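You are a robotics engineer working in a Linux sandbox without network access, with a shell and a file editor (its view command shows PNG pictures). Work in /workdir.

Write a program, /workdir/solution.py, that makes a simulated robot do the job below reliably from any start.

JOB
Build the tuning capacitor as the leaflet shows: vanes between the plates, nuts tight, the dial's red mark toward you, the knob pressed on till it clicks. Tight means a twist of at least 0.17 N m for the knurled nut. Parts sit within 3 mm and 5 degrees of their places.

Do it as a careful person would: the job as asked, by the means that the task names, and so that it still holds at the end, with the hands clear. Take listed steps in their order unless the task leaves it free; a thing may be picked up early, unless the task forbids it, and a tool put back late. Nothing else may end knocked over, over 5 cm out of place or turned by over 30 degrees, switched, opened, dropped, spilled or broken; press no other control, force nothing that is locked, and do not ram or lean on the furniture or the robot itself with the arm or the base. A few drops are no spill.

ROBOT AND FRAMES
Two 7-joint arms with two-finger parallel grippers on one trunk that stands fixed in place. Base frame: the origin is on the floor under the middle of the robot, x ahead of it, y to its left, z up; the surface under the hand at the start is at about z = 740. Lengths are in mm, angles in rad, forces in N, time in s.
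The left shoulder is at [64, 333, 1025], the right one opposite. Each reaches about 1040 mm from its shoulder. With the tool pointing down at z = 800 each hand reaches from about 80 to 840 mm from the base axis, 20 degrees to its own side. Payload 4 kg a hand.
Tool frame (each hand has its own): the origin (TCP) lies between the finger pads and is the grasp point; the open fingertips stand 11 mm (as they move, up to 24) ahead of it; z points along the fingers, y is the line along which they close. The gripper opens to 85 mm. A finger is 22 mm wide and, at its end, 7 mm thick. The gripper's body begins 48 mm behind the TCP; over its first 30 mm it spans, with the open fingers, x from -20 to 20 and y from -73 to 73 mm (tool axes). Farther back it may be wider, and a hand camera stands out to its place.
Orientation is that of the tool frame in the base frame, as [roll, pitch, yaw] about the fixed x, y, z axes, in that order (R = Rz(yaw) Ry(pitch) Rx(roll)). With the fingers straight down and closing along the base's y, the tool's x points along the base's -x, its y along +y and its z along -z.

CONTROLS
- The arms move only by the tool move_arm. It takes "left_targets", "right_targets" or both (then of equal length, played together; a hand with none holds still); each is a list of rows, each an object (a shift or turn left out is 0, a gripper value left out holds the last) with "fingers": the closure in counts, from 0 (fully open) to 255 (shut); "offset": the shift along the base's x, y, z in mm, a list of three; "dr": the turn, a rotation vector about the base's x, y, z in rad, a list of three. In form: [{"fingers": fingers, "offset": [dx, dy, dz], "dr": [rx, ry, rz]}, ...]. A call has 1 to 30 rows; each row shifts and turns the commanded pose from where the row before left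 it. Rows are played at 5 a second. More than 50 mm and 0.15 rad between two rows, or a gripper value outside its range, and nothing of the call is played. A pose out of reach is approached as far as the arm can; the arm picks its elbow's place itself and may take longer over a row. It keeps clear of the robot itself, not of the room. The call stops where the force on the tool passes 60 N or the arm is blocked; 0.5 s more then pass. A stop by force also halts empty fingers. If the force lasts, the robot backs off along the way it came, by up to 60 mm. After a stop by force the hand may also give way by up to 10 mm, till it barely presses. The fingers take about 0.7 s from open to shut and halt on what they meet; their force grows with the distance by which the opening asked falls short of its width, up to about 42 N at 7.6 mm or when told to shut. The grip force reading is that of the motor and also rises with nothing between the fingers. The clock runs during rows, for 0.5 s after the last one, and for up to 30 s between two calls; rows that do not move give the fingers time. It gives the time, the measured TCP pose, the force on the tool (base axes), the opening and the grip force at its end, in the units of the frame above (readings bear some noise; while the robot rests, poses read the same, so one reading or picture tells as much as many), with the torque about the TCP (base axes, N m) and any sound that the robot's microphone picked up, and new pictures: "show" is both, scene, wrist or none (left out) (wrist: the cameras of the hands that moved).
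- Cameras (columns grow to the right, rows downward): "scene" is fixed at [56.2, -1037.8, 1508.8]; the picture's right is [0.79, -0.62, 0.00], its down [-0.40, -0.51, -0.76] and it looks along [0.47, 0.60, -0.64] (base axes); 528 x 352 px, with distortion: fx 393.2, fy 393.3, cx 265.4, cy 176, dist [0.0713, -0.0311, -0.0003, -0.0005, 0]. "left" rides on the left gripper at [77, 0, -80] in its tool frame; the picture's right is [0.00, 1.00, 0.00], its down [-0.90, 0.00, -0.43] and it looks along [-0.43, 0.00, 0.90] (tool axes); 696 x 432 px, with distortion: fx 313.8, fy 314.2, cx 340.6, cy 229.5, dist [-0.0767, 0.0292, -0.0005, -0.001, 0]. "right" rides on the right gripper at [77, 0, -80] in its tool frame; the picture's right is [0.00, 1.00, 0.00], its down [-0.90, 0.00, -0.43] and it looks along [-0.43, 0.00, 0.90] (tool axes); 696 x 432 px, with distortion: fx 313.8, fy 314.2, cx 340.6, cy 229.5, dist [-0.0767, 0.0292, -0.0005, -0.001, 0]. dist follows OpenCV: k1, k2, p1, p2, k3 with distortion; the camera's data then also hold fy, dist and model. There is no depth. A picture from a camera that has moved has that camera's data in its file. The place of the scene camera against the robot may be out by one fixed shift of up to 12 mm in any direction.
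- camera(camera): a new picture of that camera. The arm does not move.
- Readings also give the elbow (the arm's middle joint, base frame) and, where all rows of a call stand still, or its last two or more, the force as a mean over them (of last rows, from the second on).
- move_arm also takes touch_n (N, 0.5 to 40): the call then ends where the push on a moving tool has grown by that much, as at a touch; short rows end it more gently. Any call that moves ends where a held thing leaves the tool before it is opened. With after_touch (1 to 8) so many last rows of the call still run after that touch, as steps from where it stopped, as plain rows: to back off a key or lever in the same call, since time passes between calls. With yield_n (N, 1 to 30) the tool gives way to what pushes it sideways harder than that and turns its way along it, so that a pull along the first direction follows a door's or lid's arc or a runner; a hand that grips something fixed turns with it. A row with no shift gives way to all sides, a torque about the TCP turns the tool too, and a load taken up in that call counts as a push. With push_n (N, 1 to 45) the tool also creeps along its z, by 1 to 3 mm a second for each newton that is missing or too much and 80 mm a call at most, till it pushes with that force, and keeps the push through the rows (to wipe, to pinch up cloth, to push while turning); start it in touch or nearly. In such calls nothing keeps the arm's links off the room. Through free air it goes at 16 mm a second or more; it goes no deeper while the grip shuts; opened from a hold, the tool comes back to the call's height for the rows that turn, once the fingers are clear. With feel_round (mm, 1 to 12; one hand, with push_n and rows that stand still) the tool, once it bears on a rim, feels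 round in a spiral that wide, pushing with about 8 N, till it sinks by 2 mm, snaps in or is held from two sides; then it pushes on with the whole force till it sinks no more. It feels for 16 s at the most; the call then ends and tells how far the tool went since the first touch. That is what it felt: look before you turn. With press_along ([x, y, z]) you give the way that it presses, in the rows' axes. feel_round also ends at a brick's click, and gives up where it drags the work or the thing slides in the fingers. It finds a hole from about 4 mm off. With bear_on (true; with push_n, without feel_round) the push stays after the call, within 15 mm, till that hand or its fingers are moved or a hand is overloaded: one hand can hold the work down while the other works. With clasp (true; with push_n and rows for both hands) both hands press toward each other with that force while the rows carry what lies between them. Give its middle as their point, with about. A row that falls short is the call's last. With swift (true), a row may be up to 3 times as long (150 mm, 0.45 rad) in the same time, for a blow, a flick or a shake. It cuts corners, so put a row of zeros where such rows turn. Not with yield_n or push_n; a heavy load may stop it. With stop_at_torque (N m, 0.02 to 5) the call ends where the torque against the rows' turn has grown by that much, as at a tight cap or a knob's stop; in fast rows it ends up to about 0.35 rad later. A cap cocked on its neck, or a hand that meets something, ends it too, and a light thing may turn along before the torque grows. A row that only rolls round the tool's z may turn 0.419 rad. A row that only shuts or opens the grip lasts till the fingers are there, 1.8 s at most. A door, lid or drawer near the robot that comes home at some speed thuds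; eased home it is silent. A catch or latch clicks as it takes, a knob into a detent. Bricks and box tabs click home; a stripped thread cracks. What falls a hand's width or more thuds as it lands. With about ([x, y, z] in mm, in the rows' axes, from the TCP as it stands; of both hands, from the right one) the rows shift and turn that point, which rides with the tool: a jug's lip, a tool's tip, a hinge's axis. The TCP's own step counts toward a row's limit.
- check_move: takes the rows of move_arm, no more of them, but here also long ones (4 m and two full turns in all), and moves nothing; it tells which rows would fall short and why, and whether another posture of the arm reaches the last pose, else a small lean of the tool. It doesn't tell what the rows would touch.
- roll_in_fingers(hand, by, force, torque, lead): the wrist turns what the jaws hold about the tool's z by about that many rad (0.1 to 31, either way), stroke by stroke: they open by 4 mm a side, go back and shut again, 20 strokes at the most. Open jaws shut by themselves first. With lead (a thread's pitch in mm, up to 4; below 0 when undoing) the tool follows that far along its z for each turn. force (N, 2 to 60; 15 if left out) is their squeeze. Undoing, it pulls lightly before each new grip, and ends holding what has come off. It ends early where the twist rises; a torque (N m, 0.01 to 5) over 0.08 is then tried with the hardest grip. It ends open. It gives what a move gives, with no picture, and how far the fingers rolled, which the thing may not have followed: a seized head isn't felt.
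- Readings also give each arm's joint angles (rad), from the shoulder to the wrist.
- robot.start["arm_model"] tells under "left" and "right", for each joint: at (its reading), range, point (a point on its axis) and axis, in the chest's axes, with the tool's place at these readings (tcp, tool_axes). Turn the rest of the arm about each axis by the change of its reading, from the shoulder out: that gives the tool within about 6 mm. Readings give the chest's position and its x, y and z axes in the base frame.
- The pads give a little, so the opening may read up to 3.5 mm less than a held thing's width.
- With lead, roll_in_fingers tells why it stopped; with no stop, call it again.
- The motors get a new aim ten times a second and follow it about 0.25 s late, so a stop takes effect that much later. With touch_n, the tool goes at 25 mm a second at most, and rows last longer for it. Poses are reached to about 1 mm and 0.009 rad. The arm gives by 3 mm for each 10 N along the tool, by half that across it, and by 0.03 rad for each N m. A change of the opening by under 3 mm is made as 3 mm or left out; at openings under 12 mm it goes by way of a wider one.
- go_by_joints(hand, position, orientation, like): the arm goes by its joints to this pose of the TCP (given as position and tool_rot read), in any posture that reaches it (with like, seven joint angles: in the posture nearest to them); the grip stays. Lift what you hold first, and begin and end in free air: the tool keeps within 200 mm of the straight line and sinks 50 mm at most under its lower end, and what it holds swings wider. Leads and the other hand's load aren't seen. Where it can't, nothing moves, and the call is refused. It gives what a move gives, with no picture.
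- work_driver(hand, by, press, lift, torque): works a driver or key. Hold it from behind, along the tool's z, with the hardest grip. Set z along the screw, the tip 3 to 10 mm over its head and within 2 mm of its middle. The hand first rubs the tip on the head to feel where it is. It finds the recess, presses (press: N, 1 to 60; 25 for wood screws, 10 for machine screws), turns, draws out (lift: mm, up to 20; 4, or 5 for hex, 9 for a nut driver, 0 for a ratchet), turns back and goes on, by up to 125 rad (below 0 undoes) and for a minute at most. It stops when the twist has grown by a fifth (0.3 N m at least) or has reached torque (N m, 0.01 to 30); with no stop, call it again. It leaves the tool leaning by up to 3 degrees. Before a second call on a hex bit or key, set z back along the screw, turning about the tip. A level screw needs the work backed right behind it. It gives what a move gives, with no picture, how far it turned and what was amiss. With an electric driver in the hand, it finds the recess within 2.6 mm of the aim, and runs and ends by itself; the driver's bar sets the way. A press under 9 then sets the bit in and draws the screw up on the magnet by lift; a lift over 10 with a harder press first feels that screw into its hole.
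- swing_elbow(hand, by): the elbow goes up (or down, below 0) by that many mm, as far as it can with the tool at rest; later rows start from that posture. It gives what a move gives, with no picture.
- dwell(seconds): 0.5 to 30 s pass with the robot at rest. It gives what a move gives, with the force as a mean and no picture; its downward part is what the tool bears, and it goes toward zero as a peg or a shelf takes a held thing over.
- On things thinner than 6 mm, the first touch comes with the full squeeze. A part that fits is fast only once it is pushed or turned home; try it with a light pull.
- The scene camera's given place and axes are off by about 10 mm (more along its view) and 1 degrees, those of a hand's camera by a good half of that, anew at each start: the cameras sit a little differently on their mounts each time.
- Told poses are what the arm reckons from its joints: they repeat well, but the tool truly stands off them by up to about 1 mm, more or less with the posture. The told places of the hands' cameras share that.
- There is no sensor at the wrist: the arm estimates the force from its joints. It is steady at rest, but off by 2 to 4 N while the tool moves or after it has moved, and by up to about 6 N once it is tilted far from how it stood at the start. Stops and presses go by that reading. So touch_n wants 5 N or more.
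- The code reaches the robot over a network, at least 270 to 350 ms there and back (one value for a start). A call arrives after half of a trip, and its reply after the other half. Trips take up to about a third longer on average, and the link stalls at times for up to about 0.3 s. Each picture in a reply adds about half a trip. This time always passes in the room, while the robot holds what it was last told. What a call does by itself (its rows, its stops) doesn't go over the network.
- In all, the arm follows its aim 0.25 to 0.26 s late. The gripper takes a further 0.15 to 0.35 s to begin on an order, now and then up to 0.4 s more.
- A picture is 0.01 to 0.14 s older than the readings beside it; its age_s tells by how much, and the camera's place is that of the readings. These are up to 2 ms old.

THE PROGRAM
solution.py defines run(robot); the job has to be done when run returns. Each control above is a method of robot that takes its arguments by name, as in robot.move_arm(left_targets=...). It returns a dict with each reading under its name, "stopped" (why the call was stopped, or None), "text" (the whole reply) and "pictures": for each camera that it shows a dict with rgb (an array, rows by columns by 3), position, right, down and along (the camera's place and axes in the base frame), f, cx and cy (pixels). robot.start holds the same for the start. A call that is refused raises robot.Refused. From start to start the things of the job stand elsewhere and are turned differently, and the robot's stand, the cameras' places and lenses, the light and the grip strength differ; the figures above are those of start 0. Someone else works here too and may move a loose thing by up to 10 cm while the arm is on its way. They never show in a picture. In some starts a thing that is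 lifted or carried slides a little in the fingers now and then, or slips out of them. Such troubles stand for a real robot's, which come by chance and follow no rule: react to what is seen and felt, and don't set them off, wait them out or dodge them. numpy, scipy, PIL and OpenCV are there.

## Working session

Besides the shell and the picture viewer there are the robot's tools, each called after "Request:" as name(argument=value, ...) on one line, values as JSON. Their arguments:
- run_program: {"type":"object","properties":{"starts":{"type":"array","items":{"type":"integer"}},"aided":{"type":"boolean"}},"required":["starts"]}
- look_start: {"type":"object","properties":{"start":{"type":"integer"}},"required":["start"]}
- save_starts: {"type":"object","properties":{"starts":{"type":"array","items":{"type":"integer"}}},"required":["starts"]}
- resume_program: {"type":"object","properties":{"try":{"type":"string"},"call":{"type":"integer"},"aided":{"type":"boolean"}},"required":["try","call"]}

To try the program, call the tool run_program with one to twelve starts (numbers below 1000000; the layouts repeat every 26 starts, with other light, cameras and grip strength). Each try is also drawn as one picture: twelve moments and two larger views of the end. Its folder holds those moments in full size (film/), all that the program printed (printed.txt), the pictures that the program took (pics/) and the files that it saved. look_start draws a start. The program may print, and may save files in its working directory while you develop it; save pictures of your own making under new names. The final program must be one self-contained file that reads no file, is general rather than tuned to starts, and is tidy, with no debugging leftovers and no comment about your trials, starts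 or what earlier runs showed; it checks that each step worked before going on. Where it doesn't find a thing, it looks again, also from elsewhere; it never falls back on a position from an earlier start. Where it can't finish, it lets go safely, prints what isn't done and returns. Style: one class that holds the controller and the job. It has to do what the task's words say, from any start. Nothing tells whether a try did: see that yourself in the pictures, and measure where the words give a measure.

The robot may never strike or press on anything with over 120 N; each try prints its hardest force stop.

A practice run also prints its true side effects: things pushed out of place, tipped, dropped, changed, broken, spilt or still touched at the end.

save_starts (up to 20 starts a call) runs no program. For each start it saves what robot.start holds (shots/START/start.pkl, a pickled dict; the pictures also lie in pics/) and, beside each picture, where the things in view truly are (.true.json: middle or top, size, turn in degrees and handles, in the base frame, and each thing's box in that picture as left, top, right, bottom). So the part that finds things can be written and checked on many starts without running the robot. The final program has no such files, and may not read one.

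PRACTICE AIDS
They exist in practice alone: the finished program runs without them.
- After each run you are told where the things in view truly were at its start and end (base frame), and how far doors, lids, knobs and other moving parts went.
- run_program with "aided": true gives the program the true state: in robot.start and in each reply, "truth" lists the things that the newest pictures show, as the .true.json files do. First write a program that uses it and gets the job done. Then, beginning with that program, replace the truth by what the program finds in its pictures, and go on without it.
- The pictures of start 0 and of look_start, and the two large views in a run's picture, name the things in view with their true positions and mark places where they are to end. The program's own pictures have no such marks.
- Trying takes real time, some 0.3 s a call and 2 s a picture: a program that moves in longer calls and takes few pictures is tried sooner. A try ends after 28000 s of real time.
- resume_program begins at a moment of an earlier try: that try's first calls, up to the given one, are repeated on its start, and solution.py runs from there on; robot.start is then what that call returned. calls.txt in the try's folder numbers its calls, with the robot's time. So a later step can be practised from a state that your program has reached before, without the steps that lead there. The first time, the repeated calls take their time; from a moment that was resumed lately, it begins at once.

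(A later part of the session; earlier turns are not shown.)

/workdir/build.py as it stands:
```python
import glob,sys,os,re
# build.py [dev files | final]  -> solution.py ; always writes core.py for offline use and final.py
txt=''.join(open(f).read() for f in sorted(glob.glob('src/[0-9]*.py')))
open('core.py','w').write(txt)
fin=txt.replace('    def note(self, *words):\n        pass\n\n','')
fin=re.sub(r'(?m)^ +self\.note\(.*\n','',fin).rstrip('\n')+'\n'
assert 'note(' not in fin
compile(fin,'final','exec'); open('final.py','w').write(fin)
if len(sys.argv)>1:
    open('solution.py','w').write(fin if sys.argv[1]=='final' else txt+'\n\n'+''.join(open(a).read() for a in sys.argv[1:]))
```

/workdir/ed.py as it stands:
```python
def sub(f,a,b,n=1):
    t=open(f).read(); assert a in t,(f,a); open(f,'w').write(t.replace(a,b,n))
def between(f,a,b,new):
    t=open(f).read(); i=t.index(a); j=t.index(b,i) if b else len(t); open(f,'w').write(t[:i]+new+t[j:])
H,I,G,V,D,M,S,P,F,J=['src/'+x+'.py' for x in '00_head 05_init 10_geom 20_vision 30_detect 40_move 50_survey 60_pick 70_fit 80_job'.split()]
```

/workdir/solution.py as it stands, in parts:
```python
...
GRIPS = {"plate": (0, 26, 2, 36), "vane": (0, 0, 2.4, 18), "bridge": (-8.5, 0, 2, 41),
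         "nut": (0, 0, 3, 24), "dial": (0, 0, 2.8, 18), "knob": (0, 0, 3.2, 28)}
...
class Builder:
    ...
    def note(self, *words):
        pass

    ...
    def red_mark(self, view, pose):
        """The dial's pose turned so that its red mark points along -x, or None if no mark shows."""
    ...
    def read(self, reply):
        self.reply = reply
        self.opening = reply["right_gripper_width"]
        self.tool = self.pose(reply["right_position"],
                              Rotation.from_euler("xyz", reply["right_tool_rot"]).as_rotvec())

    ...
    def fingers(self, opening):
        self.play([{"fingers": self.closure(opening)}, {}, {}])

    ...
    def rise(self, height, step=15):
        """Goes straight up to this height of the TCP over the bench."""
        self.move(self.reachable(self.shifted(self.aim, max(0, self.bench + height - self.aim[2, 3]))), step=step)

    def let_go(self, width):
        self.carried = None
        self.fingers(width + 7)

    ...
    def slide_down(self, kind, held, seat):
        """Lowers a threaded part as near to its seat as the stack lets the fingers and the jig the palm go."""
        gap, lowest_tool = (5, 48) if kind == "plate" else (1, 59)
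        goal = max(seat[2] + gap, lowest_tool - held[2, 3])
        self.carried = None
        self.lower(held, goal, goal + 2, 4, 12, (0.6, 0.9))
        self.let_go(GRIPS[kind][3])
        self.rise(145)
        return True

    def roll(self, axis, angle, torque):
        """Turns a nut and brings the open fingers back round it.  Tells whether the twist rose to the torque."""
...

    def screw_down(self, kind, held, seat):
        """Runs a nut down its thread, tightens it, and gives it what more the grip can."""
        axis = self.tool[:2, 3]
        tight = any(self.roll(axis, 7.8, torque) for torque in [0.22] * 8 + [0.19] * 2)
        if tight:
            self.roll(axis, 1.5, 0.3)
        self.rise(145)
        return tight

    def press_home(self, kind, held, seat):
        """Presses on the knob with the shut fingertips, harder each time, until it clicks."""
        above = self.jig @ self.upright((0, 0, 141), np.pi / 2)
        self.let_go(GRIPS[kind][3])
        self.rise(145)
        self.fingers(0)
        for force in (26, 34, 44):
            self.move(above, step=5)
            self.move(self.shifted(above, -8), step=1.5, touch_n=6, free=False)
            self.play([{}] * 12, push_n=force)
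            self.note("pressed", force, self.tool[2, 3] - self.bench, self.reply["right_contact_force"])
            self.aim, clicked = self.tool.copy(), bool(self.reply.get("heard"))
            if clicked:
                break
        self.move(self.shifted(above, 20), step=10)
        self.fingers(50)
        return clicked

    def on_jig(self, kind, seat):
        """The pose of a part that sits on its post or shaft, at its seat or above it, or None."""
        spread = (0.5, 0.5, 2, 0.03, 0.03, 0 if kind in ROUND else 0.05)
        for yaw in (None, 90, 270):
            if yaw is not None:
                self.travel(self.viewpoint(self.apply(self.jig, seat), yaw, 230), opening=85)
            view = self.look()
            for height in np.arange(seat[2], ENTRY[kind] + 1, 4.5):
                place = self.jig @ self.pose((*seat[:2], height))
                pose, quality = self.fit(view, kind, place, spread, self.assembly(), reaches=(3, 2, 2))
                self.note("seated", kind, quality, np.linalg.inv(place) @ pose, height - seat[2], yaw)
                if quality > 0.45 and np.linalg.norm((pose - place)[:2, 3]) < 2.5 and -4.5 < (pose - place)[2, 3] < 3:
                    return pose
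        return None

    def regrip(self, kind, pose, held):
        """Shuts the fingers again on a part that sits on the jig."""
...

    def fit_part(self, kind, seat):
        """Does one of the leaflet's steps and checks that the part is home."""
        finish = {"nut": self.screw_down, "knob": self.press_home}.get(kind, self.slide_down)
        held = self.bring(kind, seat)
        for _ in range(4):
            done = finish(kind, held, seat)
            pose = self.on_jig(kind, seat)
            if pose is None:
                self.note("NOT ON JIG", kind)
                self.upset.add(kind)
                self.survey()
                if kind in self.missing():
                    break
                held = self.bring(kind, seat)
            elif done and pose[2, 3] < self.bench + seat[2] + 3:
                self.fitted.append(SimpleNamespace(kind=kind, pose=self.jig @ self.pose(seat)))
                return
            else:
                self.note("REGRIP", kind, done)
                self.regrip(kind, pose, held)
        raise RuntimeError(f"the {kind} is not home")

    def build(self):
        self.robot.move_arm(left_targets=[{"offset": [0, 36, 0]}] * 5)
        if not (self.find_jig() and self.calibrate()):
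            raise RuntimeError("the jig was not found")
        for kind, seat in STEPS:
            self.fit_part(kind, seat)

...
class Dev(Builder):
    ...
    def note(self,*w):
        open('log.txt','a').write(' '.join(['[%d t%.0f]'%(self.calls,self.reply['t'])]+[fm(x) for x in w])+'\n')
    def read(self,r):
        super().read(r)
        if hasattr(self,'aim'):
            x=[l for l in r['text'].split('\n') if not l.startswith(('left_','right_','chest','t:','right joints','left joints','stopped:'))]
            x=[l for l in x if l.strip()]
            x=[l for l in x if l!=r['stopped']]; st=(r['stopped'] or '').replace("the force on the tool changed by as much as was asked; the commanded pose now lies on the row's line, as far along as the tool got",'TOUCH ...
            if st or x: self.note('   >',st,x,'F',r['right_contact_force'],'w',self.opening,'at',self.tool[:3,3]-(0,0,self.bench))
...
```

View /workdir/tmp/a.png

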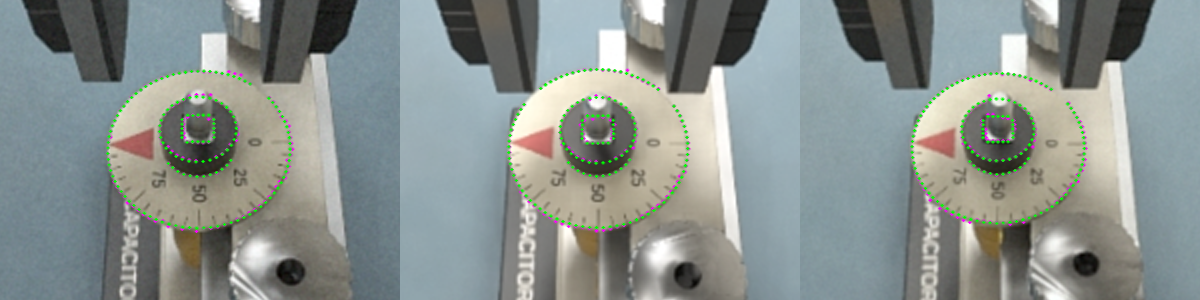

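```bash
cd /workdir && cat > tmp/e12.py <<'EOF'
from ed import *
sub(F,'''        """The pose of a part that sits on its post or shaft, at its seat or above it, or None."""
''','''        """The pose of a part that sits the right way round on its post or shaft, at its seat or above it, or None."""
''')
sub(F,'''                if quality > 0.45 and np.linalg.norm((pose - place)[:2, 3]) < 2.5 and -4.5 < (pose - place)[2, 3] < 3:
                    return pose
''','''                if quality > 0.45 and np.linalg.norm((pose - place)[:2, 3]) < 2.5 and -4.5 < (pose - place)[2, 3] < 3:
                    facing = self.red_mark(view, pose) if kind == "dial" else pose
                    if facing is not None and facing[:3, 0] @ self.jig[:3, 0] > 0.9:
                        return pose
''')
EOF
PYTHONPATH=. python3 tmp/e12.py; python3 build.py final; awk 'length>120{print FILENAME":"FNR": "length": "$0}' solution.py; grep -n 'note\|open(\|pickle\|truth\|print(' solution.py; python3 - <<'EOF'
import ast,re
src=open('/workdir/solution.py').read(); t=ast.parse(src)
print([type(n).__name__+':'+getattr(n,'name','') for n in t.body if isinstance(n,(ast.ClassDef,ast.FunctionDef))])
c=[n for n in t.body if isinstance(n,ast.ClassDef)][0]
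print('unused methods',[f.name for f in c.body if isinstance(f,ast.FunctionDef) and len(re.findall(r'\.%s\b'%f.name,src))==0])
for f in c.body:
    if isinstance(f,ast.FunctionDef):
        st={n.id for n in ast.walk(f) if isinstance(n,ast.Name) and isinstance(n.ctx,ast.Store)}|{a.arg for a in f.args.args}
        ld={n.id for n in ast.walk(f) if isinstance(n,ast.Name) and isinstance(n.ctx,ast.Load)}
        if st-ld-{'_','self'}: print(f.name,st-ld-{'_','self'})
print('unused consts',[n for n in re.findall(r'^([A-Z_]+) ?[=,]',src,re.M) if len(re.findall(r'\b%s\b'%n,src))<2])
EOF
sed -n '/righting parts/,/fitting the parts/p' solution.py; wc solution.py
```

```text
373:    def footprint(self, kind, place, points):
398:        away = [self.footprint(kind, self.pose(turn=(0, 0, yaw)), square) for yaw in yaws]
512:        return all(self.footprint(other.kind, self.place(other.kind, other.pose), points).min() > -4
724:            covered &= self.footprint(kind, self.place(kind, pose), points) > 6
825:        """The part as it lies now, or None if it is gone.  Also notes the parts round it afresh."""
849:        """Grips a part, notes its pose in the tool frame and lifts it a little.  Tells whether it has it."""
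1019:                bare = self.footprint(part.kind, place, near).min(initial=50) - 10
1272:            print("The part fell while it was being laid down.")
1279:            print("The capacitor is built.")
1282:            print(f"Not finished: {trouble}. Still to be fitted: {left}.")
['ClassDef:Builder', 'FunctionDef:run']
unused methods ['__init__']
screw_down {'kind', 'seat', 'held'}
press_home {'seat', 'held'}
unused consts []
    # ------------------------------------------------------------------ righting parts that have fallen over

    def columns(self, but):
        """The obstacles, thinned out and filled in down to the bench, with what stands on it taken to be tall."""
        tops = np.vstack([self.obstacles(but), self.standing + (0, 0, 45)])
        tops = tops[np.linalg.norm((tops - self.shoulder)[:, :2], axis=1) < 800]
        tops[:, 2] = np.minimum(tops[:, 2], self.bench + 250)
        tops = tops[np.argsort(-tops[:, 2])]
        tops = tops[np.unique(np.round(tops[:, :2] / 7), axis=0, return_index=True)[1]]
        points = np.vstack([tops - (0, 0, depth) for depth in range(0, 250, 14)])
        return points[points[:, 2] > self.bench]

    def leeway(self, tool, opening, points):
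        """The clearance of a leaning hand, or less if the arm is nearly stretched or folded there."""
        return min(self.clearance(tool, opening, points), (175 - abs(self.overreach(tool) + 235)) / 2)

    def tipping(self, part, place, points):
        """The leaning grasp with which an overturned part on this place can be tipped toward upright."""
        kind, (_, y, tip, width), (lead, lean, _) = part.kind, UPSET_GRIPS[part.kind], TIPPING[part.kind]
        frame, options = place @ self.pose(turn=(0, 0, np.pi * (kind in ("plate", "vane")))), []
        across = 60 * (0.7 - abs(np.cos(self.heading(frame) - self.azimuth(frame)) + 0.15))
        for side in {y, -y}:
            tool = (frame @ self.pose((lead, side, tip), (0, lean, 0)) @ self.upright((0, 0, 0), np.pi)
                    @ self.pose((-11, 0, -self.tip_length(width))))
            options.append(SimpleNamespace(part=part, pose=place @ self.rest(kind, self.quarters(part.pose)),
                                           frame=frame, tool=tool, width=width,
                                           room=min(across, self.leeway(tool, width + 9, points))))
        return max(options, key=lambda option: option.room)

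    def turned(self, position, bearings):
        """Places at a position, turned either way from the arm's reach by these degrees."""
        azimuth = self.azimuth(self.pose(position))
        return [self.pose(position, (0, 0, azimuth + sign * turn)) for turn in np.radians(bearings) for sign in (1, -1)]

    def roomiest(self, part, points, bearings, room):
        """The nearest place on which the part lies free and room(place) is ample, or else the roomiest."""
        tree, best = cKDTree(points[:, :2]), (-np.inf, self.free_place(part))
        spots = self.easy_spots(30.0)
        spots = spots[(tree.query(spots[:, :2])[0] > 35) & (np.linalg.norm(spots - self.jig[:3, 3], axis=1) > 130)]
        for spot in sorted(spots, key=lambda spot: np.linalg.norm(spot - part.pose[:3, 3])):
            near = points[tree.query_ball_point(spot[:2], 80)]
            for place in self.turned(spot, bearings):
                bare = self.footprint(part.kind, place, near).min(initial=50) - 10
                if bare > best[0]:
                    best = max(best, (min(bare, room(place)), place), key=lambda option: option[0])
            if best[0] > 12:
                break
        return best

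    def tipping_place(self, part):
        points = self.columns(part)
        return self.roomiest(part, points, (90, 110, 70), lambda place: self.tipping(part, place, points).room)[1]

    def landing(self, grasp, points):
        """Where a part is best let go leaning the other way: the room there, the place, and the tool's pose."""
        kind, (_, forth, back) = grasp.part.kind, TIPPING[grasp.part.kind]
        turn = self.pose((0 if kind in ROUND else 18, 0, 0), (0, -forth - back, 0)) @ np.linalg.inv(grasp.frame)
        low = min(self.surface(kind, turn @ grasp.pose)[:, 2].min(), self.lowest(turn @ grasp.tool, grasp.width) - 1.5)
        leave = self.shifted(turn @ grasp.tool, -low)

        def room(frame):
            return min(self.leeway(frame @ self.pose((x, 0, 0)) @ leave, grasp.width + 9, points) for x in (0, -40))

        space, frame = self.roomiest(grasp.part, points, (7, 22, 37, 52, 67, 82), room)
        return space, frame, frame @ leave

    def tip_over(self, part):
        """Takes an overturned part where it lies and tips it toward upright.  Tells whether there was room to try."""
        place, points = self.place(part.kind, part.pose), self.columns(part)
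        places = [self.level(place)]
        if self.symmetric(part):
            places = self.turned(places[0][:3, 3], (90, 105, 120, 135, 75))
        grasp = max((self.tipping(part, where, points) for where in places), key=lambda option: min(option.room, 12))
        if grasp.room < 3 or place[2, 2] < 0.995 or place[2, 3] > self.bench + 3:
            return False
        room, frame, leave = self.landing(grasp, points)
        if room < 3:
            raise RuntimeError(f"there is no room to right the {part.kind}")
        if self.take(grasp):
            between = [where @ self.upright((0, 0, CRUISE), np.pi) for where in (grasp.frame, frame)]
            self.move(self.shifted(grasp.tool, 70), *between, self.shifted(leave, 90), self.shifted(leave, 20))
            self.move(leave, step=2, touch_n=8)
            self.let_go(grasp.width + 2)
            if part.kind in ROUND:
                part.pose = frame @ self.rest(part.kind, self.quarters(part.pose) - 1)
            else:
                self.move(self.pose(-40 * frame[:3, 0]) @ self.aim, step=4)
                part.pose = frame @ self.pose(turn=(0, 0, np.pi * (part.kind not in ("plate", "vane"))))
            self.loose.append(part)
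        self.rise(CRUISE)
        return True
    # ------------------------------------------------------------------ fitting the parts
 1287  8434 70417 solution.py
```

```bash
cd /workdir && cat > tmp/e13.py <<'EOF'
from ed import *
import glob
sub(F,'def screw_down(self, kind, held, seat):','def screw_down(self):')
sub(F,'def press_home(self, kind, held, seat):','def press_home(self):')
sub(F,'''        self.let_go(GRIPS[kind][3])
        self.rise(145)
        self.fingers(0)
''','''        self.let_go(GRIPS["knob"][3])
        self.rise(145)
        self.fingers(0)
''')
sub(F,'''        self.rise(145)
        return True

    def roll''','''        self.rise(145)

    def roll''')
sub(F,'''        """Runs a nut down its thread, tightens it, and gives it what more the grip can."""''','''        """Runs a nut down its thread and gives it what twist the grip can.  Tells whether it is tight."""''')
sub(F,'''        """Presses on the knob with the shut fingertips, harder each time, until it clicks."""''','''        """Presses on the knob with the shut fingertips, harder each time.  Tells whether it clicked."""''')
sub(J,'''    def fit_part(self, kind, seat):
''','''    def finish(self, kind, held, seat):
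        """Takes a threaded part home in the way that it needs.  Tells whether that worked, as far as can be felt."""
        if kind == "nut":
            return self.screw_down()
        if kind == "knob":
            return self.press_home()
        self.slide_down(kind, held, seat)
        return True

    def fit_part(self, kind, seat):
''')
sub(J,'''        finish = {"nut": self.screw_down, "knob": self.press_home}.get(kind, self.slide_down)
''','')
sub(J,'done = finish(kind, held, seat)','done = self.finish(kind, held, seat)')
sub(J,'''    def build(self):
''','''    def build(self):
        """Takes the left hand out of the way, finds the jig and works through the leaflet."""
''')
for f in sorted(glob.glob('src/[0-9]*.py'))[1:-1]:
    t=open(f).read().rstrip('\n'); open(f,'w').write(t+'\n\n')
EOF
PYTHONPATH=. python3 tmp/e13.py; python3 build.py final; awk 'length>120{print FILENAME":"FNR": "length": "$0}' solution.py; grep -n -B2 '^    # ----' solution.py | grep -v '^--' | cut -c1-90; sed -n '/def slide_down/,$p' solution.py; md5sum solution.py
```

```text
90-        self.random = np.random.default_rng(0)
91-
92:    # ------------------------------------------------------------------ geometry
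189-        return tool[2, 3] + corners.min(1).sum(1).min()
190-
191:    # ------------------------------------------------------------------ pictures
261-        return hidden
262-
263:    # ------------------------------------------------------------------ fitting shape
355-        return placed(values), float(np.mean(close & (edges.weight > 0.15)))
356-
357:    # ------------------------------------------------------------------ finding thing
521-        return kept
522-
523:    # ------------------------------------------------------------------ moving
629-        self.fingers(width + 7)
630-
631:    # ------------------------------------------------------------------ getting to kn
757-        return points[np.linalg.norm(points - middle, axis=1) < 50]
758-
759:    # ------------------------------------------------------------------ picking
977-        raise RuntimeError(f"no {kind} could be found and picked up")
978-
979:    # ------------------------------------------------------------------ righting part
1069-        return True
1070-
1071:    # ------------------------------------------------------------------ fitting the 
1208-
1209-
1210:    # ------------------------------------------------------------------ the job
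    def slide_down(self, kind, held, seat):
        """Lowers a threaded part as near to its seat as the stack lets the fingers and the jig the palm go."""
        gap, lowest_tool = (5, 48) if kind == "plate" else (1, 59)
        goal = max(seat[2] + gap, lowest_tool - held[2, 3])
        self.carried = None
        self.lower(held, goal, goal + 2, 4, 12, (0.6, 0.9))
        self.let_go(GRIPS[kind][3])
        self.rise(145)

    def roll(self, axis, angle, torque):
        """Turns a nut and brings the open fingers back round it.  Tells whether the twist rose to the torque."""
        self.carried = None
        self.read(self.robot.roll_in_fingers(hand="right", by=angle, force=30, torque=torque, lead=0.8))
        tight = "rose to" in (self.reply["stopped"] or "")
        self.aim = self.tool.copy()
        self.move(self.upright((*axis, self.bench + 109), self.heading(self.tool)), step=3, opening=36, free=False)
        return tight

    def screw_down(self):
        """Runs a nut down its thread and gives it what twist the grip can.  Tells whether it is tight."""
        axis = self.tool[:2, 3]
        tight = any(self.roll(axis, 7.8, torque) for torque in [0.22] * 8 + [0.19] * 2)
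        if tight:
            self.roll(axis, 1.5, 0.3)
        self.rise(145)
        return tight

    def press_home(self):
        """Presses on the knob with the shut fingertips, harder each time.  Tells whether it clicked."""
        above = self.jig @ self.upright((0, 0, 141), np.pi / 2)
        self.let_go(GRIPS["knob"][3])
        self.rise(145)
        self.fingers(0)
        for force in (26, 34, 44):
            self.move(above, step=5)
            self.move(self.shifted(above, -8), step=1.5, touch_n=6, free=False)
            self.play([{}] * 12, push_n=force)
            self.aim, clicked = self.tool.copy(), bool(self.reply.get("heard"))
            if clicked:
                break
        self.move(self.shifted(above, 20), step=10)
        self.fingers(50)
        return clicked

    def on_jig(self, kind, seat):
        """The pose of a part that sits the right way round on its post or shaft, at its seat or above it, or None."""
        spread = (0.5, 0.5, 2, 0.03, 0.03, 0 if kind in ROUND else 0.05)
        for yaw in (None, 90, 270):
            if yaw is not None:
                self.travel(self.viewpoint(self.apply(self.jig, seat), yaw, 230), opening=85)
            view = self.look()
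            for height in np.arange(seat[2], ENTRY[kind] + 1, 4.5):
                place = self.jig @ self.pose((*seat[:2], height))
                pose, quality = self.fit(view, kind, place, spread, self.assembly(), reaches=(3, 2, 2))
                if quality > 0.45 and np.linalg.norm((pose - place)[:2, 3]) < 2.5 and -4.5 < (pose - place)[2, 3] < 3:
                    facing = self.red_mark(view, pose) if kind == "dial" else pose
                    if facing is not None and facing[:3, 0] @ self.jig[:3, 0] > 0.9:
                        return pose
        return None

    def regrip(self, kind, pose, held):
        """Shuts the fingers again on a part that sits on the jig."""
        tool = self.level(pose) @ self.pose((0, 0, pose[2, 3] - self.bench)) @ np.linalg.inv(held)
        tool = self.shifted(tool, max(0, self.bench + 59 - tool[2, 3]))
        self.travel(self.shifted(tool, max(0, self.bench + 135 - tool[2, 3])), opening=GRIPS[kind][3] + 7)
        self.move(tool, step=4, touch_n=8)
        self.fingers(0)


    # ------------------------------------------------------------------ the job

    def bring(self, kind, seat):
        """Fetches a part and sets it on its post or shaft.  Gives its pose in the tool frame.

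        One that will not go on is put back and taken afresh, and one that is lost is looked for.
        """
        for attempt in range(8):
            grasp = None
            try:
                if not self.surveyed:
                    self.survey()
                    self.make_room()
                grasp = self.pick(kind)
                held = self.thread(kind, grasp.held, seat, wary=attempt < 4)
                if held is not None:
                    return held
                self.upset.add(kind)
                self.rise(CRUISE + 50)
                self.set_down()
            except LookupError as trouble:
                if grasp and np.linalg.norm((self.tool - self.jig)[:2, 3]) < 60:
                    self.let_go(grasp.width)
                    self.rise(CRUISE)
                    pose = self.on_jig(kind, seat)
                    if pose is not None:
                        self.regrip(kind, pose, grasp.held)
                        return grasp.held
        raise RuntimeError(f"the {kind} would not go on")

    def finish(self, kind, held, seat):
        """Takes a threaded part home in the way that it needs.  Tells whether that worked, as far as can be felt."""
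        if kind == "nut":
            return self.screw_down()
        if kind == "knob":
            return self.press_home()
        self.slide_down(kind, held, seat)
        return True

    def fit_part(self, kind, seat):
        """Does one of the leaflet's steps and checks that the part is home."""
        held = self.bring(kind, seat)
        for _ in range(4):
            done = self.finish(kind, held, seat)
            pose = self.on_jig(kind, seat)
            if pose is None:
                self.upset.add(kind)
                self.survey()
                if kind in self.missing():
                    break
                held = self.bring(kind, seat)
            elif done and pose[2, 3] < self.bench + seat[2] + 3:
                self.fitted.append(SimpleNamespace(kind=kind, pose=self.jig @ self.pose(seat)))
                return
            else:
                self.regrip(kind, pose, held)
        raise RuntimeError(f"the {kind} is not home")

    def build(self):
        """Takes the left hand out of the way, finds the jig and works through the leaflet."""
        self.robot.move_arm(left_targets=[{"offset": [0, 36, 0]}] * 5)
        if not (self.find_jig() and self.calibrate()):
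            raise RuntimeError("the jig was not found")
        for kind, seat in STEPS:
            self.fit_part(kind, seat)

    def withdraw(self):
        """Lays down whatever the hand still carries and takes the hand clear of the work."""
        self.aim = self.tool.copy()
        try:
            if self.carried:
                self.rise(CRUISE + 50)
                self.set_down()
        except LookupError:
            print("The part fell while it was being laid down.")
        self.let_go(self.opening)
        self.rise(CRUISE + 80)

    def work(self):
        try:
            self.build()
            print("The capacitor is built.")
        except Exception as trouble:
            left = ", ".join(kind for kind, _ in STEPS[len(self.fitted):])
            print(f"Not finished: {trouble}. Still to be fitted: {left}.")
        self.withdraw()


def run(robot):
    Builder(robot).work()
e62c54ab6715e7adaea1293bdd6cf06f  solution.py
```

```bash
cd /workdir && grep -h -B1 'pressed' runs/024_start*/log.txt runs/033_start*/log.txt | grep -o "heard[^)]*\|pressed [0-9]* [0-9]*" | sort | uniq -c; cat > tmp/e14.py <<'EOF'
from ed import *
sub(J,'''            except LookupError as trouble:
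                self.note("LOST", trouble)
''','''            except LookupError:
                self.note("LOST")
''')
t=open(J).read().lstrip('\n'); open(J,'w').write(t)
EOF
PYTHONPATH=. python3 tmp/e14.py; python3 build.py final; grep -n -B2 'the job$' solution.py; python3 -c "import solution"; cp solution.py final_v1.py; md5sum solution.py
```

```text
     15 heard: snap
      1 pressed 26 132
     11 pressed 26 133
      3 pressed 26 134
1207-        self.fingers(0)
1208-
1209:    # ------------------------------------------------------------------ the job
7af52d0eb9aad9d2254601882dd1faa5  solution.py
```

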